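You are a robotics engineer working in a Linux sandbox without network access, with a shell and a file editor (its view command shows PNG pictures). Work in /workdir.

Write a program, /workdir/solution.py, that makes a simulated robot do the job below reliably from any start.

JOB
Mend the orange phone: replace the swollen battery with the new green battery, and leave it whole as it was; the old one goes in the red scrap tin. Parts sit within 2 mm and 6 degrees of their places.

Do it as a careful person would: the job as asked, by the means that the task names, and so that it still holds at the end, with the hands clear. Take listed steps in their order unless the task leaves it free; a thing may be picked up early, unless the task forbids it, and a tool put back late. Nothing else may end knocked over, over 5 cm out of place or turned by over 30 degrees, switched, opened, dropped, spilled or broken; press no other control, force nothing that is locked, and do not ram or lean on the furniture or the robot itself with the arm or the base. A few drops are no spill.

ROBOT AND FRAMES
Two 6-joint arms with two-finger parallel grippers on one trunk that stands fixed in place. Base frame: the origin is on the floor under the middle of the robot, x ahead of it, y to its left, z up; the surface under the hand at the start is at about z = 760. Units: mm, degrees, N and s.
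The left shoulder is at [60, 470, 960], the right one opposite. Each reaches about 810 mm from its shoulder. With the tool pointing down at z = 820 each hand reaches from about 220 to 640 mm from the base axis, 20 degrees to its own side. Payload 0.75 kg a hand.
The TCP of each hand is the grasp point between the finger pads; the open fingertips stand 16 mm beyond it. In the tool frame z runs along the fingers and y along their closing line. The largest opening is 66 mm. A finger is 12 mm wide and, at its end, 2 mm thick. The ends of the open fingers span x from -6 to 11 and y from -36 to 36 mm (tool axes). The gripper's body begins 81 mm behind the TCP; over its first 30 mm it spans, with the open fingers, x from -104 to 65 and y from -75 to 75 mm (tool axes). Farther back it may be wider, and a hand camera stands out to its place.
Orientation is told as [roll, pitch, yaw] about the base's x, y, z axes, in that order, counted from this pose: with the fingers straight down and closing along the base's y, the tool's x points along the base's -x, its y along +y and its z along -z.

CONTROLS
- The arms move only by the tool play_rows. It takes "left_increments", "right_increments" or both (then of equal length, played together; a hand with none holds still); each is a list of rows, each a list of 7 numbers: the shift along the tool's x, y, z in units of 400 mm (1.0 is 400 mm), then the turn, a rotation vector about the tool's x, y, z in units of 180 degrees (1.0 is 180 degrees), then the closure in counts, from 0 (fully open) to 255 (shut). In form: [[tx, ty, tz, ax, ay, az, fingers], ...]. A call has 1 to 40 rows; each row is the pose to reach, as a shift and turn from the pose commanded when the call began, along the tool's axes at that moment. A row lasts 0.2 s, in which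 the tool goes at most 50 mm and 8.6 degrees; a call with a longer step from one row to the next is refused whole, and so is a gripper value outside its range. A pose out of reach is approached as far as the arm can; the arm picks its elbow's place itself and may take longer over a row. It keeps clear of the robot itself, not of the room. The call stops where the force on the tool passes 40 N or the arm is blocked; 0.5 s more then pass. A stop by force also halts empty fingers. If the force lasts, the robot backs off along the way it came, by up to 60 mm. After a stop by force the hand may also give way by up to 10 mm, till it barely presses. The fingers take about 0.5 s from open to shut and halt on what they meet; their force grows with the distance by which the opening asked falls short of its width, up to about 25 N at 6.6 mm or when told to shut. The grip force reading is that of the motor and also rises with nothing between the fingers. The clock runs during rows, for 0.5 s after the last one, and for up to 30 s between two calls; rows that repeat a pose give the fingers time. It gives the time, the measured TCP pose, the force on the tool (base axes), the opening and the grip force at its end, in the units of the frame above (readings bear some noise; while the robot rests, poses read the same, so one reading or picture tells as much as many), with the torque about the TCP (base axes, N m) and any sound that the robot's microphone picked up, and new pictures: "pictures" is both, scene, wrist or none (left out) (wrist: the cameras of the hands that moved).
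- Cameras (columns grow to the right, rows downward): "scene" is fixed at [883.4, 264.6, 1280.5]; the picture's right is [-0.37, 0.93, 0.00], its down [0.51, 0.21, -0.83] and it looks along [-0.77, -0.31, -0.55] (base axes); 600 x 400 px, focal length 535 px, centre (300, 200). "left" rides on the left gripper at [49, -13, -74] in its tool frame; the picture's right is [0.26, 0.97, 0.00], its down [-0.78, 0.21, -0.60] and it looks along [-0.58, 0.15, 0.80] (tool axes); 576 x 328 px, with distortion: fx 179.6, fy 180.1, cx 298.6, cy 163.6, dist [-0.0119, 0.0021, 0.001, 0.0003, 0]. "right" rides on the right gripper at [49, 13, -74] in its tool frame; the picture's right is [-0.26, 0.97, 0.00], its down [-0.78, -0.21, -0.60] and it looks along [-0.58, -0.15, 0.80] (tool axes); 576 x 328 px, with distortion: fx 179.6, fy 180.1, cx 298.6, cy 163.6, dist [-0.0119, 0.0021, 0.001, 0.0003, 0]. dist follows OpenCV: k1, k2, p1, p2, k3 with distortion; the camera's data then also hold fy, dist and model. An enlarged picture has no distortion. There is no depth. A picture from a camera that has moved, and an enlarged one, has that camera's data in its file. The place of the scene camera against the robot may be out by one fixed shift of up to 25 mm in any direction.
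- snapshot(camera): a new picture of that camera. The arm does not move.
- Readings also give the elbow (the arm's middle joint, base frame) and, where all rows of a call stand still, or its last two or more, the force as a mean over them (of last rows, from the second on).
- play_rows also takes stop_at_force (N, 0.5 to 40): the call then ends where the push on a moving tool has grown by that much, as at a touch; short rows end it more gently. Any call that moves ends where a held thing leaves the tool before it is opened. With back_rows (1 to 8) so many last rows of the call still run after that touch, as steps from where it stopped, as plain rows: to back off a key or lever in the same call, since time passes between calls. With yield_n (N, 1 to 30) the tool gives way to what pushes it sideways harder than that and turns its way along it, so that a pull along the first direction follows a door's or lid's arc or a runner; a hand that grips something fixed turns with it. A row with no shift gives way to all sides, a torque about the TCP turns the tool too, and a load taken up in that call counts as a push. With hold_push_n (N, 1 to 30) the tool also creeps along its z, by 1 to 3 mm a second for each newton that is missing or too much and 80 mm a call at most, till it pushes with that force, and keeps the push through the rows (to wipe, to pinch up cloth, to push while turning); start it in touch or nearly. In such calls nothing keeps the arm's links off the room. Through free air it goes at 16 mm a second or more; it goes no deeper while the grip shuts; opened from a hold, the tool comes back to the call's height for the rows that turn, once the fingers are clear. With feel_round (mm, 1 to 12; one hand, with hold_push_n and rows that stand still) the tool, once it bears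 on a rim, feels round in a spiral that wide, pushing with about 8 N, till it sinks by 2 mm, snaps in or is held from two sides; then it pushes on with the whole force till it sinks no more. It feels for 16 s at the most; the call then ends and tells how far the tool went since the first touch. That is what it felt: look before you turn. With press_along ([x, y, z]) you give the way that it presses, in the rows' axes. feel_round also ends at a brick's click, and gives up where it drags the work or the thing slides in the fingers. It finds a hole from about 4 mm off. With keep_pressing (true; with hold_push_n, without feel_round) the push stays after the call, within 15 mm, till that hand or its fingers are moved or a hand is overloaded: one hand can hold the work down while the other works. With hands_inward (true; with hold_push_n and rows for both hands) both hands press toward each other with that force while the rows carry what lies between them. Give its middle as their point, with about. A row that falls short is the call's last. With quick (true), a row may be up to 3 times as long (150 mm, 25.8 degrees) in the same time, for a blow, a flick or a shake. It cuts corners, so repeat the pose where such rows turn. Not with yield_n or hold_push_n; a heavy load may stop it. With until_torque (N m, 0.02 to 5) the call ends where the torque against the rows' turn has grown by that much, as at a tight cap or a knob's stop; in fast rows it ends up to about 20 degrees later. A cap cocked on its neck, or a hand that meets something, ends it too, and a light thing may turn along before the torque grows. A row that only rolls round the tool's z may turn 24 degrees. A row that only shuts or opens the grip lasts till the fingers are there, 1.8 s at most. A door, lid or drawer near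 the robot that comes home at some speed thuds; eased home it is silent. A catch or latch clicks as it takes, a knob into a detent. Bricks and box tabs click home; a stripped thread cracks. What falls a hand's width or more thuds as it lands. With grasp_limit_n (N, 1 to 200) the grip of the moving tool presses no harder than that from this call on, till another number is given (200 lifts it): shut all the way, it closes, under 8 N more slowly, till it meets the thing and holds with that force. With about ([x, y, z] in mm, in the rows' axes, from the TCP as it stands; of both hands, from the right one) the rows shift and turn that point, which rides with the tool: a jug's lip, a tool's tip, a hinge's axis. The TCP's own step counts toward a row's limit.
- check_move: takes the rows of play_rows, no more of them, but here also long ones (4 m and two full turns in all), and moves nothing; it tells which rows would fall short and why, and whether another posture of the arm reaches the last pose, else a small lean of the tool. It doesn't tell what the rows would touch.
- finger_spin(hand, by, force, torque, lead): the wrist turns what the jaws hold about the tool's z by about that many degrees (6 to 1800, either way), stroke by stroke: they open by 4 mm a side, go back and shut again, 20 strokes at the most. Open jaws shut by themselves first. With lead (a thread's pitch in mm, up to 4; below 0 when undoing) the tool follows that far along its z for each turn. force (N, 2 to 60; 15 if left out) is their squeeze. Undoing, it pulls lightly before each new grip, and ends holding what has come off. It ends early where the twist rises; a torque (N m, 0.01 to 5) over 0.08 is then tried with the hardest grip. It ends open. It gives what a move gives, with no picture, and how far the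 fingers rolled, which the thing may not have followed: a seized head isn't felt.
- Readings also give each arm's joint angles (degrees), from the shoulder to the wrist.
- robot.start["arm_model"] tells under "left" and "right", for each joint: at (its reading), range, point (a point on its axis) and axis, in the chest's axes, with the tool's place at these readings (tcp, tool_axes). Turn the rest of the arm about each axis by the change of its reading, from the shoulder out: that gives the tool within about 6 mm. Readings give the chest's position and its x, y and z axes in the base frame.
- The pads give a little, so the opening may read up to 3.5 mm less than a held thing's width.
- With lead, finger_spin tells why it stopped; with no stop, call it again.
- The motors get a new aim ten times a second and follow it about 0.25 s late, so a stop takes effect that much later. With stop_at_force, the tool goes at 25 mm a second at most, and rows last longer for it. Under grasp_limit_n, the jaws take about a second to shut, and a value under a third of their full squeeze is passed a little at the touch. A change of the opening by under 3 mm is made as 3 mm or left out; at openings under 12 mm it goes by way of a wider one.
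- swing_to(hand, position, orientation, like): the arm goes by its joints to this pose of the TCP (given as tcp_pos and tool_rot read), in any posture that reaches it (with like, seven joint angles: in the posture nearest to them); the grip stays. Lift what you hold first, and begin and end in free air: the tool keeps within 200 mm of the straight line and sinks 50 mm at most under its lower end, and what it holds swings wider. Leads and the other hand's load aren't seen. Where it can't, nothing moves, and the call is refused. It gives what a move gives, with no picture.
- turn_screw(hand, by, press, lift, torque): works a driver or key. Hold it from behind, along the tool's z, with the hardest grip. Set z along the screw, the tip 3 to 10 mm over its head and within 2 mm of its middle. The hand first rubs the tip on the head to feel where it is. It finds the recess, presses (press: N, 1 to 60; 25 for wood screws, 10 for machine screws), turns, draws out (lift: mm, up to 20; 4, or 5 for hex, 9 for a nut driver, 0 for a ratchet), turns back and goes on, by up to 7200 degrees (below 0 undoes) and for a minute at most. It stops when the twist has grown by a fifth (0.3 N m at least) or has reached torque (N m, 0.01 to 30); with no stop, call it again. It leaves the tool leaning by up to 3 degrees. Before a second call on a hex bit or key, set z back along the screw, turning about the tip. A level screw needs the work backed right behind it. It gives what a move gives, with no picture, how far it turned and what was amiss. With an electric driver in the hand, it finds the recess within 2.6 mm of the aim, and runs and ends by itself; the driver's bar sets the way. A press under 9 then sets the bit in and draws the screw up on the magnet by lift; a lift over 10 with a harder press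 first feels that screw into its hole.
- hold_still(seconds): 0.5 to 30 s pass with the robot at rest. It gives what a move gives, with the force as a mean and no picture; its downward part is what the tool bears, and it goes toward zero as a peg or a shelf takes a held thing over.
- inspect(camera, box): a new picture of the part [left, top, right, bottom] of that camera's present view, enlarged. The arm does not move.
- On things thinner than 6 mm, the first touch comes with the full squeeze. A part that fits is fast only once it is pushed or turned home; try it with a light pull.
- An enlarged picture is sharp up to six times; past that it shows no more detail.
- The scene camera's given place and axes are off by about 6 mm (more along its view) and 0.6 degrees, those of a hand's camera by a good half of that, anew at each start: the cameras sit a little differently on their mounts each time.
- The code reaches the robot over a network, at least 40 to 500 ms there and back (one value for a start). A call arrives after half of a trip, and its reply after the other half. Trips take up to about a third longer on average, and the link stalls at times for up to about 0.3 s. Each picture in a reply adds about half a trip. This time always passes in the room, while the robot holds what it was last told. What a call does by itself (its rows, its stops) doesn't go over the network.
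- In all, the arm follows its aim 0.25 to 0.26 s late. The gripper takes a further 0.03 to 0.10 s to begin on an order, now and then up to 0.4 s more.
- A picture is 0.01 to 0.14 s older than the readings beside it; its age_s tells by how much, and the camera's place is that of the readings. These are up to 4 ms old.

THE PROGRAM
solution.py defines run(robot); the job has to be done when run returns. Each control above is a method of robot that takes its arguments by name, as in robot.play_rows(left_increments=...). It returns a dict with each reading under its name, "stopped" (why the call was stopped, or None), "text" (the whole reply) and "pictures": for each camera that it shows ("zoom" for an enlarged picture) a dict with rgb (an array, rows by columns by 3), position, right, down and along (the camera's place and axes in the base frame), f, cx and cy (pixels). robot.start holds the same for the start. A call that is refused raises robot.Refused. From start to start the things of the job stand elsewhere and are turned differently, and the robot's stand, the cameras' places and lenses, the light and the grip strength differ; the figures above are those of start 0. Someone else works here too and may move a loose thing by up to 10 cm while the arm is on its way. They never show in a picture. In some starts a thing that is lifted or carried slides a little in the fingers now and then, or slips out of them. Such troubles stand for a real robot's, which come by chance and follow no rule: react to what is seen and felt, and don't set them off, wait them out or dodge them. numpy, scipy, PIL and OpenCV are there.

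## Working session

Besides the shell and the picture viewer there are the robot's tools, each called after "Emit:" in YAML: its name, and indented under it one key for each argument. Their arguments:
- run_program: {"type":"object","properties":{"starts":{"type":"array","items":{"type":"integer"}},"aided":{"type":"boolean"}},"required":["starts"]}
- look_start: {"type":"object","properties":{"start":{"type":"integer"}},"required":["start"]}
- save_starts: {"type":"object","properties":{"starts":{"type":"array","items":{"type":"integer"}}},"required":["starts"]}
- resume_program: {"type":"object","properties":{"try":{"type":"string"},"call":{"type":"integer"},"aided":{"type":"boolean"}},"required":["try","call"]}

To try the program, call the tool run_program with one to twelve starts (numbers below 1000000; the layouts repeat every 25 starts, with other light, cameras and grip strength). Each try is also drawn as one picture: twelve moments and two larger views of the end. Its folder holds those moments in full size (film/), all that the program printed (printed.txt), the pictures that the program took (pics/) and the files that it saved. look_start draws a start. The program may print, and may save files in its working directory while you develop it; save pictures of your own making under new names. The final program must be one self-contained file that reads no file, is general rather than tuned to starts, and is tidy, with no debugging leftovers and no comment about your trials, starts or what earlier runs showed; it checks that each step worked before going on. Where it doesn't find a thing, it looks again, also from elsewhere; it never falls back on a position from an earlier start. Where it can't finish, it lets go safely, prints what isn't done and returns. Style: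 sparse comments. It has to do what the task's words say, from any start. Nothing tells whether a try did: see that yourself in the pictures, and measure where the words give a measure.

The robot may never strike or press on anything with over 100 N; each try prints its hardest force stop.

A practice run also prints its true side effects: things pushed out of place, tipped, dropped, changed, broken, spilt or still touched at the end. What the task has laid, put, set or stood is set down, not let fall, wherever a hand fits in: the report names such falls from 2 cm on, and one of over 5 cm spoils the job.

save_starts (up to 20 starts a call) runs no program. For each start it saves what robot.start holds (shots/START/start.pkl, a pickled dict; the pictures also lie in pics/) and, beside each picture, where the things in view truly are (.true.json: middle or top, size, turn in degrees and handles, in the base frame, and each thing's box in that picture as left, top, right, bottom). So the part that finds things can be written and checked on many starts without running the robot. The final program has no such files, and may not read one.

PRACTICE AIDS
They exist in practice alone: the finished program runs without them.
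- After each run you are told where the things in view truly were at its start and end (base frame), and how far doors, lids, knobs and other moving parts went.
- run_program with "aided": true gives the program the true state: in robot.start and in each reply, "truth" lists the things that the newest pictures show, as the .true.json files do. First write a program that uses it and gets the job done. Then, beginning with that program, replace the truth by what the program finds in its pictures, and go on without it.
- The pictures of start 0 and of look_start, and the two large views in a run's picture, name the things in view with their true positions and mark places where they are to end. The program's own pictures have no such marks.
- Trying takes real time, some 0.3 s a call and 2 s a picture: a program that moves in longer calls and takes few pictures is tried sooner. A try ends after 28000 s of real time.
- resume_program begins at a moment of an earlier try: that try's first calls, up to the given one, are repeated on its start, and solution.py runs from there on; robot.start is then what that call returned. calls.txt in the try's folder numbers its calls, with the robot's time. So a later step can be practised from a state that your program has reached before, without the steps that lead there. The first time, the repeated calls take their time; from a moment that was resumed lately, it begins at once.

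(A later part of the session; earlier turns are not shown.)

```bash
cd /workdir && cat src/arm.py
```

```text
SAG = np.array([0, 0.5, 0.1, 0, 0, 0])
BAND = np.array([0.15, 1.0, 0.4, 0.15, 0.15, 0.12])
NEGLIGIBLE = np.array([0.04, 0.04, 0.08, 0.15, 0.12, 0.25])
STIFFNESS = np.array([1.3, 4.5, 3.7, 0.9, 2.6, 0.15])
SPARE = np.array([10, 4, 5, 10, 5, 12])
EASY = np.array([50, 30, 80, 0, 70, 0])
STRAIGHT_ELBOW = 18
WIDE = 66
TOUCH = 6
GENTLE, FIRM = 10, 200
BULGES = np.array([(-108, -15, -97), (-108, 15, -97), (50, 0, -75), (0, -55, -50), (0, 55, -50)])
STAND_FRONT, STAND_TOP = 215, 820


class Chain:
    """Kinematics of one arm's six joints, out to the fingertips."""

    def __init__(s, start, side):
        m = start['arm_model'][side]
        s.used = use = np.linalg.norm(m['axis'], axis=1) > 0.5
        s.at, s.range = np.array(m['at'])[use], np.array(m['range'])[use]
        s.point = np.array(m['point'])[use] + start['chest position']
        s.axis = np.array(m['axis'])[use]
        s.axis /= np.linalg.norm(s.axis, axis=1)[:, None]
        s.tip = frame(upright(m['tool_axes']), np.add(m['tcp'], start['chest position'])) @ TIP
        middle = s.point[4] + s.axis[4] * ((s.point[5] - s.point[4]) @ s.axis[4])
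        s.wrist = apply(inv(s.tip), middle)
        s.links = np.linalg.norm([s.point[2] - s.point[1], middle - s.point[2]], axis=1)
        s.zeros = s.posture(s.fk(EASY))
        s.signs = np.sign((s.posture(s.fk(EASY + 2)) - s.zeros + 180) % 360 - 180)

    def forward(s, q):
        T, axes, points = np.eye(4), [], []
        turns = Rotation.from_rotvec(s.axis * (q - s.at)[:, None], degrees=True).as_matrix()
        for a, p, R in zip(s.axis, s.point, turns):
            axes.append(T[:3, :3] @ a)
            points.append(apply(T, p))
            T = T @ frame(R, p - R @ p)
        T, axes = T @ s.tip, np.array(axes)
        return T, np.vstack([np.cross(axes, T[:3, 3] - points).T * np.pi / 180, axes.T]), points

    def fk(s, q):
        return s.forward(q)[0]

    def posture(s, T):
        """The joint angles in closed form, but for their zeros and signs; None out of reach."""
        x, y, h = T[:3, :3] @ s.wrist + T[:3, 3] - s.point[1]
        upper, fore = s.links
        chord = math.hypot(x, y, h)
        if not 150 < chord < upper + fore - 1:
            return None
        azimuth, slope = math.atan2(y, x), math.acos(h / chord)
        shoulder = slope - math.acos((upper ** 2 + chord ** 2 - fore ** 2) / (2 * upper * chord))
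        elbow = slope + math.acos((fore ** 2 + chord ** 2 - upper ** 2) / (2 * fore * chord))
        c, n, C, N = math.cos(azimuth), math.sin(azimuth), math.cos(elbow), math.sin(elbow)
        R = np.array([[c * C, n * C, -N], [-n, c, 0], [c * N, n * N, C]]) @ T[:3, :3]
        return np.degrees([azimuth, shoulder, elbow - shoulder, math.atan2(R[1, 2], R[0, 2]),
                           math.acos(min(R[2, 2], 1)), math.atan2(R[2, 1], -R[2, 0])])

    def guess(s, T):
        angles = s.posture(T)
        return None if angles is None else (EASY + s.signs * (angles - s.zeros) + 180) % 360 - 180

    def strain(s, poses, twists):
        """Near zero for easy poses, above one near a limit of the arm, low over the stand or with much turning."""
        cost = 0
        for T in poses:
            q, P = s.guess(T), apply(T, BULGES)
            headroom = P[P[:, 0] < STAND_FRONT, 2].min(initial=np.inf) - STAND_TOP
            if not s.within(q, SPARE) or abs(q[3]) > 85 or q[4] < 14 or headroom < 15:
                return np.inf
            cost += max(1 - (s.range[1, 1] - q[1] - SPARE[1]) / 18, 0) ** 2 + 0.5 * (q[5] / 150) ** 8 + (q[3] / 70) ** 4
            cost += 3 * (headroom < 48)
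            twists.append(q[5] - q[0])
        return cost + (np.ptp(twists) / 170) ** 4

    def ik(s, T, q=None):
        q = s.guess(T) if q is None else q
        if q is None:
            return None
        for _ in range(40):
            A, J, _ = s.forward(q)
            e = error(T, A)
            if np.abs(e).max() < 0.003:
                return q
            step = np.linalg.solve(J.T @ J + 1e-4 * np.eye(6), J.T @ e)
            q = q + step * min(1, 20 / np.abs(step).max())
        return None

    def nearest(s, T):
        """The joint angles for a pose, or for one close by if it lies just out of reach; else None."""
        chord = apply(T, s.wrist) - s.point[1]
        length = np.linalg.norm(chord)
        q = s.ik(frame(p=-chord / length * np.clip(length + 5 - s.links.sum(), 0, 20)) @ T)
        return np.clip(q, s.range[:, 0] + 2, s.range[:, 1] - 2) if s.within(q, -1) else None

    def within(s, q, margin):
        return q is not None and np.all((q > s.range[:, 0] + margin) & (q < s.range[:, 1] - margin))


class Rig:
    """Both hands; `catches` counts the latches heard to take, less those heard to let go."""

    def __init__(s, robot):
        s.robot, s.catches = robot, 0
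        s.hands = [Hand(s, side) for side in ('left', 'right')]

    def call(s, control, **arguments):
        reply = getattr(s.robot, control)(**arguments)
        heard = ' '.join(line for line in reply['text'].split('\n') if line.startswith('heard'))
        s.catches += heard.count('snap') - heard.count('pop')
        if heard and control != 'play_rows': note('HEARD in', control, heard)  #DEV
        return reply

    def play(s, paths, hold=0, **options):
        """Plays a list of commanded poses for each hand given."""
        count = max(map(len, paths.values())) + hold
        for first in range(0, count, 40):
            part = {h: (p + p[-1:] * count)[first:min(first + 40, count)] for h, p in paths.items()}
            reply = s.call('play_rows', **options, **{h.side + '_increments': h.rows(p) for h, p in part.items()})
            lost = bool(reply['stopped']) or 'out of reach' in reply['text']
            for h in s.hands:
                reset = bool(reply['stopped']) or (lost and h in part)
                h.update(reply, None if reset else part[h][-1] if h in part else h.command)
            log(s, part, reply)  #DEV
            if lost:
                raise Trouble(reply['stopped'] or 'a pose was out of reach')

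    def load(s, forces):
        """Adds a force to what each given hand exerts, by bending its joints' aims."""
        bends = {h: force @ h.chain.forward(h.q)[1][:3] * 0.18 / np.pi / STIFFNESS for h, force in forces.items()}
        s.play({h: h.ramp(h.aim + bend, 4) for h, bend in bends.items()}, hold=3)

    def relax(s, *hands):
        if hands:
            s.play({h: h.ramp(h.q - SAG, 6) for h in hands}, hold=1)


class Hand:
    """T is the fingertips' pose: the motors' reading, put right in lean and height by what the camera saw."""

    def __init__(s, rig, side):
        s.rig, s.side = rig, side
        start = rig.robot.start
        s.chain = Chain(start, side)
        s.asked, s.span, s.skew, s.lift = WIDE, 0, np.eye(3), 0
        s.update(start, None)
        s.view = Picture(start['pictures'][side])
        s.mount = s.told_mount = inv(s.T) @ s.view.place

    @property
    def T(s):
        return frame(s.skew @ s.reading[:3, :3], s.reading[:3, 3] + (0, 0, s.lift))

    def raw(s, T):
        return frame(s.skew.T @ T[:3, :3], T[:3, 3] - (0, 0, s.lift))

    def true_up(s, T):
        """Takes the measure from a thing seen flat on the bench, and gives its pose anew."""
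        seen = inv(s.T) @ T
        s.skew = level(T)[:3, :3] @ T[:3, :3].T @ s.skew
        s.lift += BENCH - (s.T @ seen)[2, 3]
        return s.T @ seen

    def strain(s, *poses):
        return s.chain.strain([s.raw(T) for T in poses], [])

    def effort(s, T):
        """The strain of a pose that is reached from the present one."""
        return s.chain.strain([s.raw(T)], [s.q[5] - s.q[0]])

    def update(s, reply, command):
        def read(name):
            return reply[f'{s.side}_{name}']
        s.reading = pose(*read('tcp_pos'), *read('tool_rot')) @ DOWN @ TIP
        s.force = np.array(reply.get(s.side + '_mean force', read('ft_force')), float)
        s.opening = read('opening')
        angles = np.array(read('joint angles'))[s.chain.used]
        q = s.chain.ik(s.reading, angles)
        q = angles if q is None else q
        aim = None if command is None else s.chain.ik(command, q)
        if aim is None:
            aim, s.slack = q, np.clip(SAG, -BAND, BAND)
        else:
            s.slack = np.clip(s.slack + aim - s.aim - (q - s.q), -BAND, BAND)
        s.q, s.aim, s.command = q, aim, s.reading if command is None else command

    def rows(s, path):
        start = TIP @ inv(s.command)
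        fingers = int(round(255 * (1 - s.asked / WIDE)))
        steps = [undelta(start @ T @ inv(TIP)) for T in path]
        return [[*map(float, x[:3] / 400), *map(float, x[3:] / 180), fingers] for x in steps]

    def ramp(s, aim, speed=8):
        """Commands that lead gently from the present joint aims to these."""
        x = undelta(inv(s.command) @ s.chain.fk(aim))
        n = int(max(np.linalg.norm(x[:3]) / speed, np.linalg.norm(x[3:]) / 4)) + 1
        return [s.chain.fk(s.aim + (aim - s.aim) * k / n) for k in range(1, n + 1)]

    def travel(s, *goals, speed=25, load=np.zeros((1, 3))):
        """Goes along straight lines, higher where a load would swing down, and leads each joint by its friction's lag."""
        q, T, slack, path = s.q, s.reading, s.slack, []
        surplus = s.aim - (q + slack - SAG)
        for end in (s.chain.nearest(s.raw(goal)) for goal in goals):
            if end is None:
                raise Trouble(f'the {s.side} hand cannot reach there')
            goal = s.chain.fk(end)
            n = int(max(np.linalg.norm(goal[:3, 3] - T[:3, 3]) / speed, np.abs(end - q).max() / 5, 2)) + 1
            last = q
            for t in np.arange(1, n + 1) / n:
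                guess = q + (end - q) * t
                via = frame(s.chain.fk(guess)[:3, :3], T[:3, 3] + (goal - T)[:3, 3] * t)
                dip = np.dot([apply(A, load)[:, 2].min() for A in (T, goal, via)], (1 - t, t, -1))
                here = s.chain.ik(raised(via, max(dip, 0)), guess)
                here = here if s.chain.within(here, 1.5) else guess
                slack = np.clip(slack + 3 * (here - last), -BAND, BAND)
                surplus, last = surplus * 0.5, here
                path.append(s.chain.fk(here + slack - SAG + surplus))
            q, T = end, goal
        s.rig.play({s: smoothed(s.command, path)}, hold=1)

    def swing(s, goal):
        """Moves by the joints; rows leave open which way a straight elbow bends."""
        q, like = s.chain.nearest(s.raw(goal)), np.zeros(len(s.chain.used))
        like[s.chain.used] = q
        tcp = s.chain.fk(q) @ inv(DOWN @ TIP)
        turn = Rotation.from_matrix(tcp[:3, :3]).as_euler('xyz', degrees=True)
        reply = s.rig.call('swing_to', hand=s.side, position=tcp[:3, 3].tolist(), orientation=turn.tolist(), like=like.tolist())
        s.update(reply, None if reply['stopped'] else s.chain.fk(q))
        note('swung', q, s.q, reply['text'])  #DEV

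    def nudge(s, goal, gain=0.75):
        """One correction toward a goal. Tells whether the tips bear on something that keeps them from sinking."""
        height, end = s.T[2, 3], s.chain.ik(s.raw(goal), s.q)
        if not s.chain.within(end, 1):
            raise Trouble(f'the {s.side} hand cannot reach there')
        e = end - s.q
        step = np.where(np.abs(e) > NEGLIGIBLE, e * gain + (np.sign(e) * BAND - s.slack) * 0.7, 0)
        s.rig.play({s: s.ramp(s.aim + step, 15)})
        return s.force[2] > (TOUCH if s.T[2, 3] > max(height - 0.4, goal[2, 3]) else 2 * TOUCH)

    def settle(s, goal, tolerance):
        """Corrects until the tips are within these bounds along, across and above the goal."""
        axes = level(goal @ DOWN)[:3, :3]
        for _ in range(12):
            e = error(s.T, goal)
            if np.all(np.abs(e[:3] @ axes) < tolerance) and np.abs(e[3:]).max() < 1.2 or s.nudge(goal):
                break
        note(s.side, 'settled', _, error(s.T, goal)[:3] @ axes, e[3:], 'F', s.force)  #DEV

    def lower(s, goal, step=1.5):
        """Sinks toward the goal in short steps until it bears on something."""
        for _ in range(30):
            above = s.T[2, 3] - goal[2, 3]
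            if above < 0.3 or s.nudge(raised(goal, max(above - step / 0.75, 0))):
                break
        note(s.side, 'lowered', _, error(s.T, goal), 'F', s.force)  #DEV

    def jaws(s, opening, squeeze=FIRM):
        s.asked = opening
        s.rig.play({s: [s.command]}, hold=5 if opening == 0 else 3, grasp_limit_n=squeeze)

    def holds(s):
        return abs(s.opening + 0.5 - s.span) < 3

    def picture(s, around=None, margin=10):
        """The camera's whole view, or the part round these points enlarged."""
        s.view.place = s.T @ s.mount
        if around is None:
            data = s.rig.call('snapshot', camera=s.side)['pictures'][s.side]
        else:
            full = np.array(s.view.rgb.shape[1::-1])
            uv = np.clip(s.view.pixels(around), 0, full)
            lo, hi = uv.min(0) - margin, uv.max(0) + margin
            size = full * np.clip(((hi - lo) / full).max(), 1 / 6, 1)
            lo = np.clip((lo + hi - size) / 2, 0, full - size)
            data = s.rig.call('inspect', camera=s.side, box=[int(x) for x in (*lo, *(lo + size))])['pictures']['zoom']
        return s.masked(Picture(data), s.T)

    def masked(s, pic, T):
        pic.place, pic.hidden[:] = T @ s.mount, 0
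        for side in (-1, 1):
            pic.hide(apply(T, finger_corners(s.opening, side)))
        return pic

    def would_see(s, T, P, body):
        """Which points would show with the tips at this pose and a body in the way."""
        s.masked(s.view, T).hide(body)
        return s.view.shows(s.view.pixels(P))

    def calibrate(s, earlier):
        """Finds where the camera really sits from its view of the open fingers, and gives the share of their edges found.

        The fingers are dark and stay put in the picture, so each pixel is taken from the lightest view so far.
        """
        s.mount = s.told_mount
        pic = s.picture(apply(s.T, finger_edges(WIDE)(None)[0]), 22)
        earlier.append(pic.rgb)
        merged = Picture({**pic.data, 'rgb': np.max(earlier, axis=0)})
        merged.place = pic.place
        shape, span = finger_edges(s.opening), np.arange(-18, 19, 2)
        T = best_shift(merged, s.T, shape, lattice(span, span, span), 5)
        T, share = fit(merged, T, shape, (8, 4, 3, 2), (50, 50, 50, 2, 2, 2))
        note(s.side, 'calibration', undelta(inv(s.T) @ T), share)  #DEV
        draw(merged, f'fit{s.rig.robot.n:03d}_fingers', 1)  #DEV
        s.mount = inv(T) @ pic.place
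        return share


def smoothed(start, path):
    """The path with poses put in where a step would be too long for one row."""
    out = []
    for T in path:
        x = undelta(inv(start) @ T)
        n = int(max(np.linalg.norm(x[:3]) / 40, np.linalg.norm(x[3:]) / 8)) + 1
        out += [start @ delta(x * k / n) for k in range(1, n + 1)]
        start = T
    return out
```

```bash
cd /workdir && cat src/job.py
```

```text
LOOK = 45
ATTEMPTS = 18
PULLS = [(4, 0, 0)] + [(1.5, 0, 0)] * 5 + [(1.5, 1.5, 0)] * 7 + [(1, 1.5, 1.5)] * 16


class Job:
    def __init__(s, robot):
        s.robot, s.rig = robot, Rig(robot)
        s.hands = s.rig.hands
        s.site = site = Site(s.hands)
        s.phone, s.door, s.old, s.new, s.tin = site.phone, site.door, site.old, site.new, site.tin
        s.scene = Picture(robot.start['pictures']['scene'])
        s.shift, s.home = np.zeros(3), None

    # Seeing

    def glance(s, things, fresh=False):
        """Checks with the scene camera where these things lie, and gives those that it sees."""
        s.scene = Picture(s.rig.call('snapshot', camera='scene')['pictures']['scene'])
        s.scene.place[:3, 3] += s.shift
        for held in filter(None, map(s.site.held, s.hands)):
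            s.scene.hide(held.box())
        found = {thing: s.site.spot(s.scene, thing, thing.T, 330 if thing.misses else 130) for thing in things}
        for thing, T in found.items():
            seen(s, None, s.scene, thing, T, 0, 'scene')  #DEV
            if T is not None and (fresh or thing.misses or moved(T, thing.T) and moved(thing.kind.end_for_end(T), thing.T)):
                thing.T = T
        return [thing for thing in things if found[thing] is not None]

    def survey(s, fresh=False):
        """Finds the loose things again; the hands look for what stays missing."""
        things = [thing for thing in s.site.lying(but=s.site.rest) if thing is not s.old or thing.misses]
        found = s.glance(things, fresh)
        for thing in things:
            if thing.misses > (thing in found):
                s.hunt(thing)
        if s.new.within is None and not s.new.upsets and s.new.T[2, 3] > BENCH + REST.top - 4:
            s.site.rest.T = raised(level(s.new.T), BENCH - s.new.T[2, 3])

    def hunt(s, thing):
        stands = sorted(lattice((280, 380), (-200, -70, 70, 200)), key=lambda p: np.linalg.norm(p + (60, 0) - thing.T[:2, 3]))
        for x, y in stands:
            hand = s.hands[int(y < 0)]
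            s.fly(hand, tips(x, y, BENCH + 110))
            pic = s.view(hand)
            s.park(hand)
            for z in (thing.T[2, 3], BENCH):
                T = s.site.spot(pic, thing, pose(x + 60, y, z, yaw=heading(thing.T)), 180)
                note('hunt', thing.name, x, y, pic.found)  #DEV
                if T is not None:
                    thing.T, thing.misses = T, 0
                    return
        raise Trouble(f'the {thing.name} is not to be seen')

    def view(s, hand, around=None, part=None):
        """A picture in which the part under the hand is measured anew and then left out."""
        part = part or s.site.held(hand)
        pic = hand.picture(around if around is None or part is None else np.vstack([around, part.box()]))
        if part:
            if part.within is hand:
                T, share = track(pic, [part.clamped()], part.kind, (0.3, 3, 2))
            else:
                T, share = track(pic, [part.T], part.kind, (2, 2, 10))
            seen(s, hand, pic, part, T, share, 'held')  #DEV
            if share > 0.5:
                part.T = T
            pic.hide(part.box())
        return pic

    def measure(s, pic, thing, T, tilt):
        """A thing's pose refined, and the share of its edges found. An upset part may lean or lie upside down, the door sit askew."""
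        upset = thing.upsets and thing is not s.phone
        turns = (15, 15, 20) if upset else (tilt, tilt, 20)
        start = T
        T, share = track(pic, [T], thing.kind, turns)
        if upset and thing.back:
            side = thing.front if printed(pic, T) else thing.back
            if side is not thing.kind:
                thing.kind, T, share = side, facing(pic, at_height(pic, T, thing.T[2, 3]), side, thing.T), 0
                note('SIDE', thing.name, 'front' if side is thing.front else 'back')  #DEV
        if share < (0.95 if upset else 0.8):
            leans = [at_height(pic, T, BENCH + 7) @ pose(roll=roll) for roll in (-28, 28)]
            leans += [level(T) @ pose(0, 0, 0, *lean) for lean in lattice((-14, 0, 14), (-14, 0, 14))]
            T, share = track(pic, [T] + (leans if upset else [level(T)]), thing.kind, turns)
        if upset and share < 0.9:
            T, share = track(pic, [T, facing(pic, T, thing.kind, T)], thing.kind, turns)
        if share < 0.88 and thing is s.phone is s.door.within:
            guesses = T, at_height(pic, T, thing.T[2, 3]), at_height(pic, start, thing.T[2, 3]), T @ pose(yaw=180)
            cap, offset, better = max((gauge(pic, guess) for guess in guesses), key=lambda result: result[2])
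            note('GAUGE', undelta(offset), share, better)  #DEV
            if better > max(share + 0.1, 0.8):
                T, share = cap, better
                s.site.assign(s.door, s.phone, offset @ s.door.seat)
        fit(pic, T, thing.kind.edges, (2,), (50, 50, 50, *turns))  #DEV
        return T, share

    def look(s, hand, thing, reach=0, part=None):
        """Measures a thing from the hand; with a reach, after searching that far round where it should be."""
        T, tilt, share = thing.T, 1, 0
        truing = reach and thing is s.phone and not s.site.held(hand)
        if reach:
            pic = s.view(hand, part=part)
            for dz, tilt in ((0, 2), (10, 15), (-12, 2)):
                T = s.site.find(pic, thing, raised(thing.T, dz), reach, tilt)
                if T is not None:
                    break
            seen(s, hand, pic, thing, T, pic.found, 'wide')  #DEV
        if T is None and lean_of(thing.T) > 12:
            T = thing.T
        if T is not None:
            pic = s.view(hand, apply(T, thing.kind.corners), part)
            T, share = s.measure(pic, thing, T, 15 if truing else tilt)
            seen(s, hand, pic, thing, T, share, 'zoom')  #DEV
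        if share <= (0.8 if share and s.site.doubtful(thing, T) else 0.62):
            thing.misses += 1
            raise Trouble(f'the {thing.name} is not where it was')
        if truing and share > 0.85 and lean_of(hand.raw(T)) < 10 and abs(T[2, 3] - BENCH) < 18:
            T = hand.true_up(T)
            note(hand.side, 'skew', rel(frame(hand.skew))[3:], 'lift', hand.lift)  #DEV
        thing.T, thing.misses = T, 0

    def approach(s, hand, thing, go, reach=130):
        """Goes to where a thing should be and looks, until it is there."""
        for looks_left in (2, 1, 0):
            expected = thing.T
            go()
            try:
                s.look(hand, thing, reach)
            except Trouble:
                if not (looks_left and s.site.held(hand)):
                    raise
                s.glance([thing])
            else:
                if not moved(thing.T, expected, 30):
                    return
        raise Trouble(f'the {thing.name} does not stay put')

    def visit(s, thing):
        _, hand, grip, _ = cheapest([s.site.route(thing, thing.T, [thing.T])], f'way to reach the {thing.name}')
        s.approach(hand, thing, lambda: s.fly(hand, raised(level(thing.T) @ grip, LOOK + 15)))
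        return hand

    # Moving

    def fly(s, hand, goal):
        way = [raised(T, BENCH + 70 - T[2, 3]) for T in (hand.T, goal) if T[2, 3] < BENCH + 62]
        hand.travel(*way, goal)

    def park(s, hand):
        goal = s.site.parking(hand, s.scene.place[:3, 3])
        for _ in range(3):
            if hand.q[2] < STRAIGHT_ELBOW and hand.T[2, 3] > BENCH + 90:
                hand.swing(goal)
        if np.linalg.norm((goal - hand.T)[:3, 3]) > 30:
            hand.asked = WIDE
            s.fly(hand, goal)

    def draw_clear(s, hand, thing, grip, near):
        """Slides a thing away from what hems it in, under one fingertip as the jaws close. Tells whether it did."""
        shift = s.site.hemming(thing, grip, near) and s.site.way_out(hand, thing, grip)
        if not shift:
            return False
        opening = min(2 * abs(shift) + hand.span / 2 + 4, WIDE)
        beside = level(thing.T) @ frame(grip[:3, :3], (thing.kind.middle or 0, 0, 0)) @ pose(0, np.sign(shift) * opening / 2)
        hand.travel(thing.T @ raised(grip, 34))
        hand.jaws(opening)
        hand.travel(raised(beside, 32))
        hand.settle(raised(beside, 26), (2, 2, 3))
        hand.lower(raised(beside, -12), 2.5)
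        hand.jaws(opening - 2 * abs(shift))
        note('drawn', shift, hand.force)  #DEV
        thing.T = level(thing.T) @ frame(p=shift * grip[:3, 1])
        hand.travel(raised(hand.T, 30))
        return True

    def take(s, hand, thing, grip, may_slide=True):
        sight = s.phone if thing is s.door and thing.within is s.phone else thing
        planned, hand.span = thing.T, thing.kind.span(grip)
        hand.asked = hand.span + PLAY
        s.approach(hand, sight, lambda: s.fly(hand, raised(thing.T @ grip, LOOK)), 35 if thing.within else 130)
        if moved(thing.T, planned, 35):
            raise Trouble(f'the {thing.name} lies elsewhere')
        if thing.upsets and may_slide and s.draw_clear(hand, thing, grip, 2):
            return s.take(hand, thing, grip, may_slide=False)
        if 0 < thing.upsets < 5 and s.tin in s.site.hemming(thing, grip, 2):
            raise Trouble(f'the {thing.name} lies too close to the tin')
        above = thing.kind.top + 6 - grip[2, 3]
        hover = above + 4 + s.site.overtopped(thing, grip)
        for height, tolerance in [(above, (2, 2, 3))] + [(0, (1, 1, 0.7))] * 4:
            if hover:
                hand.travel(thing.T @ raised(grip, hover))
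            hand.settle(thing.T @ raised(grip, height), tolerance)
            s.look(hand, sight)
            off = np.abs(error(inv(thing.T) @ hand.T, grip))
            if np.all(off < (2, 2, 1.2, 3, 4, 3)):
                break
            hover = off[2] + 2 if hand.force[2] > TOUCH else 0
            if hover and off[2] > height + tolerance[2] + 0.5:
                s.rig.relax(hand)
                if may_slide and s.draw_clear(hand, thing, grip, 12):
                    return s.take(hand, thing, grip, may_slide=False)
                hand.jaws(max(hand.asked - 4.5, hand.span + 2))
                note('narrowed', hand.opening)  #DEV
        if np.any(off[:3] > (5, 4, 4 if thing.within is None and s.site.clear(thing) else 2.5)):
            raise Trouble(f'the fingers do not get to the {thing.name}')
        if hand.force[2] > 2 * TOUCH:
            s.rig.relax(hand)
        hand.jaws(0, FIRM if grip is HOLD else thing.squeeze)
        if not hand.holds():
            raise Trouble(f'the fingers missed the {thing.name}')
        s.look(hand, sight)

    def release(s, hand):
        if hand.asked == 0:
            s.rig.relax(hand)
            hand.jaws(min(hand.opening + PLAY, WIDE))
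        thing = s.site.held(hand)
        if thing:
            thing.pass_to(None)
            thing.upsets = int(not s.site.clear(thing))
        if hand.T[2, 3] < BENCH + 45:
            hand.travel(raised(hand.T, BENCH + 55 - hand.T[2, 3]))

    def carry(s, thing, goal):
        """Brings a held thing over a goal, just high enough to clear all that lies on the bench."""
        hand = thing.within
        for T, speed in ((thing.T, 8), (goal, 15)):
            hand.travel(raised(T, CARRY - T[2, 3]) @ inv(thing.place), speed=speed, load=apply(thing.place, thing.kind.corners))
            if not hand.holds():
                raise Trouble(f'the {thing.name} has slipped')

    def lay(s, thing, goal):
        hand = thing.within
        s.view(hand, thing.box())
        hand.travel(raised(goal, 9) @ inv(thing.place), speed=10)
        hand.lower(raised(goal, -12) @ inv(thing.place))
        s.release(hand)
        thing.T = goal
        s.look(hand, thing, 130)

    def put(s, thing, goal):
        s.carry(thing, goal)
        s.lay(thing, goal)

    def fetch(s, thing, goals, seating=False):
        """Takes a thing with a hand and a grip that get it to one of the goals, by way of a free place if need be."""
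        awkward = seating and thing.within is None and thing.upsets > 1
        if awkward or s.site.route(thing, thing.T, goals, seating)[0] == np.inf:
            stop = s.site.stopover(thing, goals, seating)
            hand = s.fetch(thing, [stop])
            s.put(thing, stop)
            s.park(hand)
        cost, hand, grip, _ = cheapest([s.site.route(thing, thing.T, goals, seating)], f'grip for the {thing.name}')
        note('fetch', thing.name, hand.side, reltip(grip), cost)  #DEV
        thing.tried(grip)
        try:
            s.take(hand, thing, grip)
        finally:
            thing.upsets += 1
        s.site.assign(thing, hand, inv(hand.T) @ thing.T)
        return hand

    def turn_over(s, part):
        """Sets a held battery down, takes it by one end, stands it on the other and lays it over."""
        carrier = part.within
        s.put(part, s.site.aside(part, lambda T: s.site.turning(T)[0]))
        s.park(carrier)
        _, hand, part.T = cheapest([s.site.turning(level(part.T))], f'way to turn the {part.name} over')
        s.take(hand, part, END_GRIP)
        T = level(part.T)
        try:
            hand.travel(*(T @ G for G in STANDING_UP), speed=10)
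            hand.picture()  #DEV
            hand.lower(T @ raised(LAYING_OVER[0], -12))
            hand.picture()  #DEV
            foot = frame(p=(hand.T - T @ LAYING_OVER[0])[:3, 3] - 4 * UP) @ T
            hand.travel(*(foot @ G for G in LAYING_OVER), speed=5)
            note('laid over', rel(inv(T) @ foot), reltip(inv(T) @ hand.T), hand.force, hand.opening)  #DEV
            hand.picture()  #DEV
            part.kind = part.front
        finally:
            part.upsets = 1
        s.release(hand)

    def pull_out(s, part):
        """One hand holds the phone down while the other pulls a latched part off it."""
        if s.site.roles(s.phone.T)[0] + s.site.hindrance(s.phone, s.phone.T, HOLD) > 2.5 or not s.site.clear(s.phone):
            s.shift_phone(s.site.workplace())
        _, holder, worker = cheapest([s.site.roles(s.phone.T)], 'way to reach the phone with both hands')
        s.take(holder, s.phone, HOLD)
        for _ in range(6):
            if holder.force[2] < 17:
                s.rig.load({holder: UP * (holder.force[2] - 21) * 0.6})
        s.rig.catches = 0
        s.take(worker, part, part.pull)
        start, place, gap = worker.T, inv(worker.T) @ part.T, (worker.T - holder.T)[2, 3]

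        def parted():
            return (worker.T - holder.T)[2, 3] > gap + 10 and holder.holds()

        try:
            s.rig.relax(worker)
            for up, down, apart in PULLS:
                apart = apart * s.phone.T[:3, 0]
                s.rig.load({worker: up * UP - apart, holder: apart - down * UP * (holder.force[2] < 25.5)})
                if s.rig.catches < 0:
                    worker.travel(raised(start, 22), speed=5)
                note('pull', worker.T[2, 3] - start[2, 3], worker.force, np.linalg.norm(worker.force), 'at', worker.T[:3, 3], 'holder', holder.T[:3, 3], holder.force, s.rig.catches)  #DEV
                if parted() or np.linalg.norm(worker.force) > 31 or not (worker.holds() and holder.holds()):
                    break
        finally:
            if parted() and worker.holds() or s.rig.catches < 0 and not worker.holds():
                s.site.assign(part, worker, place)
        if part.within is s.phone:
            raise Trouble(f'the {part.name} did not come loose')
        s.release(holder)
        s.park(holder)

    def shift_phone(s, goal):
        note('phone to', rel(goal))  #DEV
        hand = s.fetch(s.phone, [goal])
        if s.home is None:
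            s.home = level(s.phone.T)
        s.put(s.phone, goal)
        s.park(hand)

    def misfit(s, part):
        """How far a part is from its seat, against what a snap needs."""
        off = undelta(inv(s.phone.T @ part.seat) @ part.T)
        note('misfit', off)  #DEV
        return (np.abs(off) / (1.3, 1.0, 3.0, 5, 4, 2.5)).max()

    def snapped(s):
        return s.rig.catches > 0

    def whole(s):
        return s.door.within is s.phone and s.snapped() and s.misfit(s.door) < 1.2

    def line_up(s, hand, part):
        """Sets a held part lightly on its seat, again and again until it lies true."""
        def aim(back, up):
            return s.phone.T @ pose(-back * (part is s.door), 0, up) @ part.seat @ inv(part.place)

        hand.travel(aim(4, 14), speed=10)
        hand.settle(aim(3, 9), (1.5, 1.5, 2))
        for attempt in range(5):
            s.look(hand, s.phone)
            hand.settle(aim(1.5, 4), (0.6, 0.6, 1))
            s.look(hand, s.phone)
            hand.lower(aim(0.6, -3), 1.2)
            s.look(hand, s.phone)
            if s.snapped() or s.misfit(part) < 1 + 0.2 * attempt:
                return
            hand.travel(raised(hand.T, 5))
            hand.travel(aim(1.5, 5))
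        raise Trouble(f'the {part.name} does not line up')

    def press(s, hand, limit):
        for _ in range(14):
            if s.snapped() or hand.force[2] > limit:
                break
            s.rig.load({hand: -3 * UP})
            note('press', hand.T[:3, 3], hand.force, s.rig.catches)  #DEV

    def in_seat(s, hand, part):
        s.look(hand, s.phone, part=part)
        return s.misfit(part) < 2

    def press_from_above(s, hand, part):
        if not s.in_seat(hand, part):
            raise Trouble(f'the {part.name} is not in its seat')
        top = frame(hand.T[:3, :3], apply(part.T, (part.kind.middle - 2, 0, part.kind.top)))
        hand.jaws(0)
        hand.travel(raised(top, 10), speed=10)
        hand.settle(raised(top, 7), (2, 2, 2))
        hand.lower(raised(top, -6))
        s.press(hand, 32)
        s.rig.relax(hand)
        hand.travel(raised(hand.T, 45))
        hand.jaws(WIDE)

    def tug(s, hand, part):
        """Lifts a part that lies on the phone; if the phone comes along, it is fast and is set down again."""
        home = level(s.phone.T)
        hand.travel(raised(hand.T, 12), speed=4)
        s.phone.T = raised(s.phone.T, 6)
        s.look(hand, s.phone, 40)
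        note('tug', (part.T - s.phone.T @ part.seat)[:3, 3])  #DEV
        if np.linalg.norm((part.T - s.phone.T @ part.seat)[:3, 3]) > 6:
            return False
        s.rig.catches = 1
        s.site.assign(part, s.phone, part.seat)
        s.phone.pass_to(hand)
        s.lay(s.phone, home)
        return True

    def seat(s, part):
        """Fits a part and presses it home. If no snap is heard, the next attempt tries it with a light pull."""
        if part.within is s.phone and s.snapped():
            return
        hand = s.fetch(part, [s.phone.T @ part.seat], seating=True)
        if part.kind is part.back:
            s.turn_over(part)
            raise Trouble(f'the {part.name} lay upside down')
        if s.phone.covers(part.T) and s.tug(hand, part):
            return
        s.approach(hand, s.phone, lambda: s.carry(part, s.site.lookout(part)))
        s.carry(part, s.phone.T @ part.seat)
        s.rig.catches, seated = 0, False
        try:
            s.line_up(hand, part)
            s.press(hand, 26)
            s.release(hand)
            if not s.snapped():
                s.press_from_above(hand, part)
                seated = s.in_seat(hand, part)
        finally:
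            if seated or s.snapped():
                s.site.assign(part, s.phone, part.seat)
        if not s.snapped():
            raise Trouble(f'the {part.name} was not heard to snap in')
        s.look(hand, s.phone)

    def empty_hands(s):
        s.rig.relax(*(hand for hand in s.hands if hand.asked == 0))
        for hand in sorted(s.hands, key=lambda h: s.site.held(h) is not None):
            thing = s.site.held(hand)
            if thing:
                hand.jaws(0, thing.squeeze)
                if hand.holds():
                    s.glance([other for other in s.site.lying() if other.misses and other.kind.edges])
                    s.put(thing, s.site.aside(thing))
                else:
                    thing.pass_to(None)
                    thing.T, thing.upsets = pose(*thing.T[:2, 3], BENCH, yaw=heading(thing.T)), 1
            s.release(hand)
            s.park(hand)

    def recover(s):
        """Leaves both hands empty and parked, and what they held on the bench."""
        for _ in range(4):
            try:
                return s.empty_hands()
            except Exception as trouble:
                print('Trouble:', trouble)
                troubled(s)  #DEV
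        for hand in s.hands:
            with contextlib.suppress(Trouble, s.robot.Refused):
                if s.site.held(hand):
                    hand.lower(raised(hand.T, -60), 3)
                s.release(hand)

    # The steps

    def get_ready(s):
        """Finds the things, then lines up the hands' cameras with the fingers and the scene camera with the hands."""
        site = s.site
        for thing in (s.phone, s.new, s.tin):
            T = site.spot(s.scene, thing, thing.T, 330)
            if T is not None:
                thing.T, thing.misses = T, 0
        site.rest.T = raised(s.new.T, -REST.top)
        site.bench = Bench(s.scene, site.lying())
        for hand in s.hands:
            s.park(hand)
        for hand in s.hands:
            s.calibrate(hand)
            s.park(hand)
        s.survey()
        s.park(s.visit(s.phone))
        T = s.phone.T
        s.survey(fresh=True)
        shift = np.r_[(T - s.phone.T)[:2, 3], 0]
        note('shift', shift)  #DEV
        if np.linalg.norm(shift) > 60:
            raise Trouble('the cameras disagree about the phone')
        s.shift += shift
        site.bench.shift = s.shift
        s.survey(fresh=True)

    def calibrate(s, hand):
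        views, share = [], 0
        for T in s.site.backdrops(hand):
            s.fly(hand, T)
            share = hand.calibrate(views)
            if share > 0.97:
                break
        if share < 0.85:
            raise Trouble(f'the {hand.side} camera does not make out its fingers')

    def open_phone(s):
        if s.door.within is s.phone:
            s.pull_out(s.door)
        elif s.site.clear(s.door):
            return
        else:
            s.fetch(s.door, [s.door.T])
        s.put(s.door, s.site.aside(s.door))

    def scrap_old(s):
        def goal():
            grip = inv(s.old.place)
            return cheapest(((hand.effort(T @ grip), T) for T in s.site.in_tin()), 'way to the tin')[1]

        def landed(hand):
            if s.tin.covers(s.old.T):
                s.look(hand, s.tin, 40)
            if s.site.scrapped():
                s.old.pass_to(s.tin)
            return s.old.within is s.tin

        if s.old.within is s.phone:
            s.pull_out(s.old)
        elif s.old.within is None:
            hand = s.visit(s.old)
            if not landed(hand):
                s.park(hand)
                s.fetch(s.old, s.site.in_tin())
        if s.old.within in s.hands:
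            hand = s.old.within
            s.approach(hand, s.tin, lambda: s.carry(s.old, goal()))
            s.put(s.old, goal())
            if not landed(hand):
                raise Trouble('the swollen battery does not lie flat in the tin')

    def close_phone(s):
        if s.door.within is s.phone and s.snapped():
            s.park(s.visit(s.phone))
            if not s.whole():
                s.pull_out(s.door)
                s.empty_hands()
        s.seat(s.door)
        if not s.whole():
            raise Trouble('the door sits askew')

    def put_back(s):
        if not s.whole():
            s.close_phone()
            s.empty_hands()
        if s.home is not None and moved(s.phone.T, s.site.near(s.phone, s.home)):
            s.shift_phone(s.site.near(s.phone, s.home))
        if not s.whole():
            raise Trouble('the door no longer sits fast and true')

    def attempt(s, step):
        for _ in range(ATTEMPTS):
            try:
                if s.site.bench:
                    s.survey()
                step()
                for hand in s.hands:
                    s.park(hand)
                return True
            except Exception as trouble:
                print('Trouble:', trouble)
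                troubled(s)  #DEV
                s.recover()
        return False


def run(robot):
    robot = Counted(robot)  #DEV
    job = Job(robot)
    steps = [('find the things', job.get_ready), ('take off the door', job.open_phone),
             ('put the swollen battery in the tin', job.scrap_old), ('fit the new battery', lambda: job.seat(job.new)),
             ('refit the door', job.close_phone), ('put the phone back', job.put_back)]
    for k, (name, step) in enumerate(steps):
        begin(job, name)  #DEV
        if not job.attempt(step):
            print('Not done:', ', '.join(name for name, _ in steps[k:]))
            return
    print('Done.')
```

```bash
cd /workdir && ls runs | tail -8; for r in runs/093* runs/094*; do echo == $r; cut -c1-170 $r/log.txt | head -50; done; diff -r src src_v084 | head -80
```

```text
087_start245
087_start246
087_start247
088_start248
092_start15
092_start240
093_start240
094_start240
== runs/093_start240
left parked: lag [ 1.2  1.5 -0.5  0.3 -0.1  0.2] aim-q [ 0.1 -0.1  0.   0.3 -0.  -0.1]
   swung [ 59. 38.9 40.3 0.1 103.3 58.8] [ 59. 61.3 1.9 0.1 124.9 58.8] time_s: 4.7 left_tcp_pos: [303.8, 281.2, 980.1] left_tool_rot: [-0.4, -0.8, 0.2] left_ft_force: [1
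#3 t10.3 right at [340.9 -30.2 979.3] lag [0. 0. 0.] F [0.9 3.1 0. ] q [ 56.9  60.8   1.8   0.3 126.2  57.1] aim [0. 0. 0. 0. 0. 0.] open 66.0 ['stopped in row 22 (right 
Trouble: stopped in row 22 (right hand): the arm was blocked; the commanded pose is now the measured one
   at call 3 [('left', array([299.4, 281.1, 964. ]), 66.0, array([0.6, 0. , 0.2])), ('right', array([340.9, -30.2, 979.3]), 66.0, array([0.9, 3.1, 0. ]))]
   truth: phone [348, 165, 767] y15 t0 | new [305, 15, 779] y-22 t0 | door [334, 161, 772] y15 t0
left parked: lag [0. 0. 0. 0. 0. 0.] aim-q [0. 0. 0. 0. 0. 0.]
   swung [ 56.9 38.8 31.8 0.3 118.2 57.1] [ 56.9 40.1 32. 0.2 117.8 56.9] time_s: 11.7 left_tcp_pos: [303.7, 281.2, 980.1] left_tool_rot: [-0.4, -0.8, 0.2] left_ft_force:
right parked: lag [-1.4  0.4 -8.3 -1.1  1.1 -0. ] aim-q [-0.2 -1.4 -0.  -0.1 -0.2 -0.2]
left parked: lag [0.1 0.  0.  0.  0.  0. ] aim-q [ 0. -0.  0. -0. -0.  0.]
right parked: lag [-1.4  0.4 -8.3 -1.1  1.1 -0. ] aim-q [-0.2 -1.4 -0.  -0.1 -0.2 -0.2]
   left calibration [ 1.7 2.1 -2.4 0.1 -0.2 -0.1] 1.0
left parked: lag [ 1.7 -3.2 -1.5 -0.1 -0.1 -0.2] aim-q [-0.3 -0.6  0.4 -0.   0.3 -0. ]
   right calibration [ 1.8 1.1 -0.3 0. 0.2 0. ] 1.0
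right parked: lag [-1.9  1.7 -7.5 -1.   0.8 -0.1] aim-q [-0.5 -1.3  0.   0.1 -0.1 -0.6]
   #15 left wide phone at [343.6 161.9 762.4 -1.4 2.2 19.5] tip [-5.7 27.9 60.2 1.6 -2.1 -4.5] [[0.84, 0.82]]
   #16 left zoom phone at [343.5 161.6 762.6 -3. 2.8 19.4] tip [-6.2 26.4 60.8 3.2 -2.6 -4.5] 0.94
   left skew [ 3.7 -1.7 -0.1] lift -1.35
left parked: lag [ 2.2 -1.6 -2.3  0.2  0.2  0. ] aim-q [-0.1 -0.8  0.4  0.1  0.2 -0.1]
   #18 scene phone MOVED to [329.5 189.5 760. 0. 0. 15.1] from [345.2 165.6 760. 0. 0. 19.4] 0
   shift [ 15.7 -23.9 0. ]
   #19 scene phone MOVED to [345.2 165.6 760. 0. 0. 15.2] from [329.5 189.5 760. 0. 0. 15.1] 0
   #19 scene new MOVED to [301.9 12.4 776. 0. 0. -22. ] from [286.3 36.4 776. 0. 0. -21.8] 0
   #19 scene tin MOVED to [387.4 312.5 760. 0. 0. -88.9] from [371.7 336.5 760. 0. 0. -88.9] 0
left parked: lag [ 2.2 -1.6 -2.3  0.2  0.2  0. ] aim-q [-0.1 -0.8  0.4  0.1  0.2 -0.1]
right parked: lag [-1.9  1.7 -7.5 -1.   0.8 -0.1] aim-q [-0.5 -1.3  0.   0.1 -0.1 -0.6]
== runs/094_start240
left parked: lag [ 1.6  1.8 -0.5  0.4  0.1  0.1] goal [-0.   1.4  4.1 -0.3 -0.6  0.1] aim-q [ 0.3 -0.3  0.2  0.3 -0.2  0.1]
   swung [ 45.6 0.4 105.9 0. 73.8 45.6] [ 54.9 62. 1.9 0.1 121.5 54.9] time_s: 5.9 left_tcp_pos: [304.2, 281.3, 980.0] left_tool_rot: [-0.3, -0.6, 0.1] left_ft_force: [2.
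   swung [ 45.6 0.4 105.9 0. 73.8 45.6] [ 54.9 62. 1.9 0.1 121.5 54.9] time_s: 6.7 left_tcp_pos: [304.2, 281.3, 980.0] left_tool_rot: [-0.3, -0.6, 0.1] left_ft_force: [2.
   swung [ 45.6 0.4 105.9 0. 73.8 45.6] [ 54.9 62. 1.9 0.1 121.5 54.9] time_s: 7.5 left_tcp_pos: [304.2, 281.3, 980.0] left_tool_rot: [-0.3, -0.6, 0.1] left_ft_force: [2.
#5 t13.9 right at [375.1 -50.5 987.7] lag [0. 0. 0.] F [2.7 2.4 1.4] q [ 52.6  60.1   1.3   0.4 125.5  52.8] aim [0. 0. 0. 0. 0. 0.] open 66.0 ['stopped in row 26 (right 
Trouble: stopped in row 26 (right hand): the arm was blocked; the commanded pose is now the measured one
   at call 5 [('left', array([299.9, 281.2, 964. ]), 66.0, array([0.3, 0.5, 0.9])), ('right', array([375.1, -50.5, 987.7]), 66.0, array([2.7, 2.4, 1.4]))]
   truth: phone [348, 165, 767] y15 t0 | new [305, 15, 779] y-22 t0 | door [334, 161, 772] y15 t0
left parked: lag [0. 0. 0. 0. 0. 0.] goal [-0.1  1.2  4.  -0.3 -0.6  0.1] aim-q [0. 0. 0. 0. 0. 0.]
   swung [ 45.6 0.4 105.9 0. 73.8 45.6] [ 48.2 57.6 2.2 0.3 126.5 48.6] time_s: 16.8 left_tcp_pos: [304.2, 281.3, 980.0] left_tool_rot: [-0.3, -0.6, 0.1] left_ft_force: [
   swung [ 45.6 0.4 105.9 0. 73.8 45.6] [ 48.2 57.6 2.2 0.3 126.5 48.6] time_s: 17.7 left_tcp_pos: [304.2, 281.3, 980.0] left_tool_rot: [-0.3, -0.6, 0.1] left_ft_force: [
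   swung [ 45.6 0.4 105.9 0. 73.8 45.6] [ 48.2 57.6 2.2 0.3 126.5 48.6] time_s: 18.5 left_tcp_pos: [304.2, 281.3, 980.0] left_tool_rot: [-0.3, -0.6, 0.1] left_ft_force: [
#9 t24.9 right at [ 408.3  -87.7 1013. ] lag [0. 0. 0.] F [2.5 2.9 1.8] q [ 47.3  57.1   2.    0.2 126.6  47.7] aim [0. 0. 0. 0. 0. 0.] open 66.0 ['stopped in row 26 (rig
Trouble: stopped in row 26 (right hand): the arm was blocked; the commanded pose is now the measured one
   at call 9 [('left', array([299.9, 281.2, 964. ]), 66.0, array([ 0. , -1.2,  0.6])), ('right', array([ 408.3,  -87.7, 1013. ]), 66.0, array([2.5, 2.9, 1.8]))]
   truth: phone [348, 165, 767] y15 t0 | new [305, 15, 779] y-22 t0 | door [334, 161, 772] y15 t0
left parked: lag [0. 0. 0. 0. 0. 0.] goal [-0.1  1.2  4.  -0.3 -0.6  0.1] aim-q [0. 0. 0. 0. 0. 0.]
   swung [ 45.6 0.4 105.9 0. 73.8 45.6] [ 46.9 56.1 1.5 0.1 126.9 47.3] time_s: 27.8 left_tcp_pos: [304.2, 281.3, 980.0] left_tool_rot: [-0.3, -0.6, 0.1] left_ft_force: [
   swung [ 45.6 0.4 105.9 0. 73.8 45.6] [ 46.9 56.1 1.5 0.1 126.9 47.3] time_s: 28.6 left_tcp_pos: [304.2, 281.3, 980.0] left_tool_rot: [-0.3, -0.6, 0.1] left_ft_force: [
   swung [ 45.6 0.4 105.9 0. 73.8 45.6] [ 46.9 56.1 1.5 0.1 126.9 47.3] time_s: 29.4 left_tcp_pos: [304.2, 281.3, 980.0] left_tool_rot: [-0.3, -0.6, 0.1] left_ft_force: [
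#13 t35.8 right at [ 412.6  -93.8 1024.9] lag [0. 0. 0.] F [1.8 1.4 1.7] q [ 46.4  56.    1.5   0.3 126.9  46.5] aim [0. 0. 0. 0. 0. 0.] open 66.0 ['stopped in row 26 (ri
Trouble: stopped in row 26 (right hand): the arm was blocked; the commanded pose is now the measured one
   at call 13 [('left', array([299.9, 281.2, 964. ]), 66.0, array([ 0.7, -0.8,  0.3])), ('right', array([ 412.6,  -93.8, 1024.9]), 66.0, array([1.8, 1.4, 1.7]))]
   truth: phone [348, 165, 767] y15 t0 | new [305, 15, 779] y-22 t0 | door [334, 161, 772] y15 t0
left parked: lag [0. 0. 0. 0. 0. 0.] goal [-0.1  1.2  4.  -0.3 -0.6  0.1] aim-q [0. 0. 0. 0. 0. 0.]
   swung [ 45.6 0.4 105.9 0. 73.8 45.6] [ 46.4 55. 1.6 0.2 126.8 46.4] time_s: 38.6 left_tcp_pos: [304.2, 281.3, 980.0] left_tool_rot: [-0.3, -0.6, 0.1] left_ft_force: [0
   swung [ 45.6 0.4 105.9 0. 73.8 45.6] [ 46.4 55. 1.6 0.2 126.8 46.4] time_s: 39.5 left_tcp_pos: [304.2, 281.3, 980.0] left_tool_rot: [-0.3, -0.6, 0.1] left_ft_force: [0
   swung [ 45.6 0.4 105.9 0. 73.8 45.6] [ 46.4 55. 1.6 0.2 126.8 46.4] time_s: 40.3 left_tcp_pos: [304.2, 281.3, 980.0] left_tool_rot: [-0.3, -0.6, 0.1] left_ft_force: [1
#17 t46.7 right at [ 414.   -96.5 1033.3] lag [0. 0. 0.] F [1.6 2.6 1.9] q [ 46.1  54.8   2.    0.3 126.6  46.1] aim [0. 0. 0. 0. 0. 0.] open 66.0 ['stopped in row 26 (ri
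Trouble: stopped in row 26 (right hand): the arm was blocked; the commanded pose is now the measured one
   at call 17 [('left', array([299.9, 281.2, 964. ]), 66.0, array([-0.5,  0.2,  0. ])), ('right', array([ 414. ,  -96.5, 1033.3]), 66.0, array([1.6, 2.6, 1.9]))]
   truth: phone [348, 165, 767] y15 t0 | new [305, 15, 779] y-22 t0 | door [334, 161, 772] y15 t0
left parked: lag [0. 0. 0. 0. 0. 0.] goal [-0.1  1.2  4.  -0.3 -0.6  0.1] aim-q [0. 0. 0. 0. 0. 0.]
   swung [ 45.6 0.4 105.9 0. 73.8 45.6] [ 46.1 53.9 2.3 0.3 126.5 46. ] time_s: 49.6 left_tcp_pos: [304.2, 281.3, 980.0] left_tool_rot: [-0.3, -0.6, 0.1] left_ft_force: [
   swung [ 45.6 0.4 105.9 0. 73.8 45.6] [ 46.1 53.9 2.3 0.3 126.5 46. ] time_s: 50.4 left_tcp_pos: [304.2, 281.3, 980.0] left_tool_rot: [-0.3, -0.6, 0.1] left_ft_force: [
   swung [ 45.6 0.4 105.9 0. 73.8 45.6] [ 46.1 53.9 2.3 0.3 126.5 46. ] time_s: 51.2 left_tcp_pos: [304.2, 281.3, 980.0] left_tool_rot: [-0.3, -0.6, 0.1] left_ft_force: [
#21 t57.6 right at [ 414.   -99.2 1044.5] lag [0. 0. 0.] F [1.3 2.4 2.1] q [ 45.9  53.6   1.9   0.3 126.7  45.8] aim [0. 0. 0. 0. 0. 0.] open 66.0 ['stopped in row 26 (ri
Trouble: stopped in row 26 (right hand): the arm was blocked; the commanded pose is now the measured one
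   at call 21 [('left', array([299.9, 281.2, 964. ]), 66.0, array([ 0.7,  0. , -1.1])), ('right', array([ 414. ,  -99.2, 1044.5]), 66.0, array([1.3, 2.4, 2.1]))]
   truth: phone [348, 165, 767] y15 t0 | new [305, 15, 779] y-22 t0 | door [334, 161, 772] y15 t0
left parked: lag [0. 0. 0. 0. 0. 0.] goal [-0.1  1.2  4.  -0.3 -0.6  0.1] aim-q [0. 0. 0. 0. 0. 0.]
   swung [ 45.6 0.4 105.9 0. 73.8 45.6] [ 45.9 53. 2.1 0.3 126.6 45.7] time_s: 62.8 left_tcp_pos: [304.2, 281.3, 980.0] left_tool_rot: [-0.3, -0.6, 0.1] left_ft_force: [0
   swung [ 45.6 0.4 105.9 0. 73.8 45.6] [ 45.9 53. 2.1 0.3 126.6 45.7] time_s: 63.6 left_tcp_pos: [304.2, 281.3, 980.0] left_tool_rot: [-0.3, -0.6, 0.1] left_ft_force: [0
   swung [ 45.6 0.4 105.9 0. 73.8 45.6] [ 45.9 53. 2.1 0.3 126.6 45.7] time_s: 64.4 left_tcp_pos: [304.2, 281.3, 980.0] left_tool_rot: [-0.3, -0.6, 0.1] left_ft_force: [0
#26 t70.8 right at [ 413.   -99.7 1050.6] lag [0. 0. 0.] F [2.2 2.2 1.8] q [ 45.9  53.3   1.1   0.4 127.   45.7] aim [0. 0. 0. 0. 0. 0.] open 66.0 ['stopped in row 26 (ri
Trouble: stopped in row 26 (right hand): the arm was blocked; the commanded pose is now the measured one
   at call 26 [('left', array([299.9, 281.2, 964. ]), 66.0, array([ 0.8, -0.3, -0.2])), ('right', array([ 413. ,  -99.7, 1050.6]), 66.0, array([2.2, 2.2, 1.8]))]
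   truth: phone [348, 165, 767] y15 t0 | new [305, 15, 779] y-22 t0 | door [334, 161, 772] y15 t0
left parked: lag [0. 0. 0. 0. 0. 0.] goal [-0.1  1.2  4.  -0.3 -0.6  0.1] aim-q [0. 0. 0. 0. 0. 0.]
   swung [ 45.6 0.4 105.9 0. 73.8 45.6] [ 45.9 55.3 1.3 0.4 126.9 45.7] time_s: 73.7 left_tcp_pos: [304.2, 281.3, 980.0] left_tool_rot: [-0.3, -0.6, 0.1] left_ft_force: [
diff -r src/arm.py src_v084/arm.py
8,9d7
< EASY = np.array([50, 30, 80, 0, 70, 0])
< STRAIGHT_ELBOW = 18
31,32c29,30
<         s.zeros = s.posture(s.fk(EASY))
<         s.signs = np.sign((s.posture(s.fk(EASY + 2)) - s.zeros + 180) % 360 - 180)
---
>         s.zeros = s.posture(s.tip)
>         s.signs = np.sign((s.posture(s.fk(s.at + 2)) - s.zeros + 180) % 360 - 180)
64c62
<         return None if angles is None else (EASY + s.signs * (angles - s.zeros) + 180) % 360 - 180
---
>         return None if angles is None else (s.at + s.signs * (angles - s.zeros) + 180) % 360 - 180
223,232d220
< 
<     def swing(s, goal):
<         """Moves by the joints; rows leave open which way a straight elbow bends."""
<         q, like = s.chain.nearest(s.raw(goal)), np.zeros(len(s.chain.used))
<         like[s.chain.used] = q
<         tcp = s.chain.fk(q) @ inv(DOWN @ TIP)
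<         turn = Rotation.from_matrix(tcp[:3, :3]).as_euler('xyz', degrees=True)
<         reply = s.rig.call('swing_to', hand=s.side, position=tcp[:3, 3].tolist(), orientation=turn.tolist(), like=like.tolist())
<         s.update(reply, None if reply['stopped'] else s.chain.fk(q))
<         note('swung', q, s.q, reply['text'])  #DEV
diff -r src/job.py src_v084/job.py
153,155d152
<         for _ in range(3):
<             if hand.q[2] < STRAIGHT_ELBOW and hand.T[2, 3] > BENCH + 90:
<                 hand.swing(goal)
446c443
<             except Exception as trouble:
---
>             except (Trouble, s.robot.Refused) as trouble:
556c553
<             except Exception as trouble:
---
>             except (Trouble, s.robot.Refused) as trouble:
diff -r src/x17.py src_v084/x17.py
12c12
<     for squeeze in (FIRM, 16, GENTLE) * 3:
---
>     for squeeze in (GENTLE, GENTLE, FIRM):
Only in src: x19.py
```

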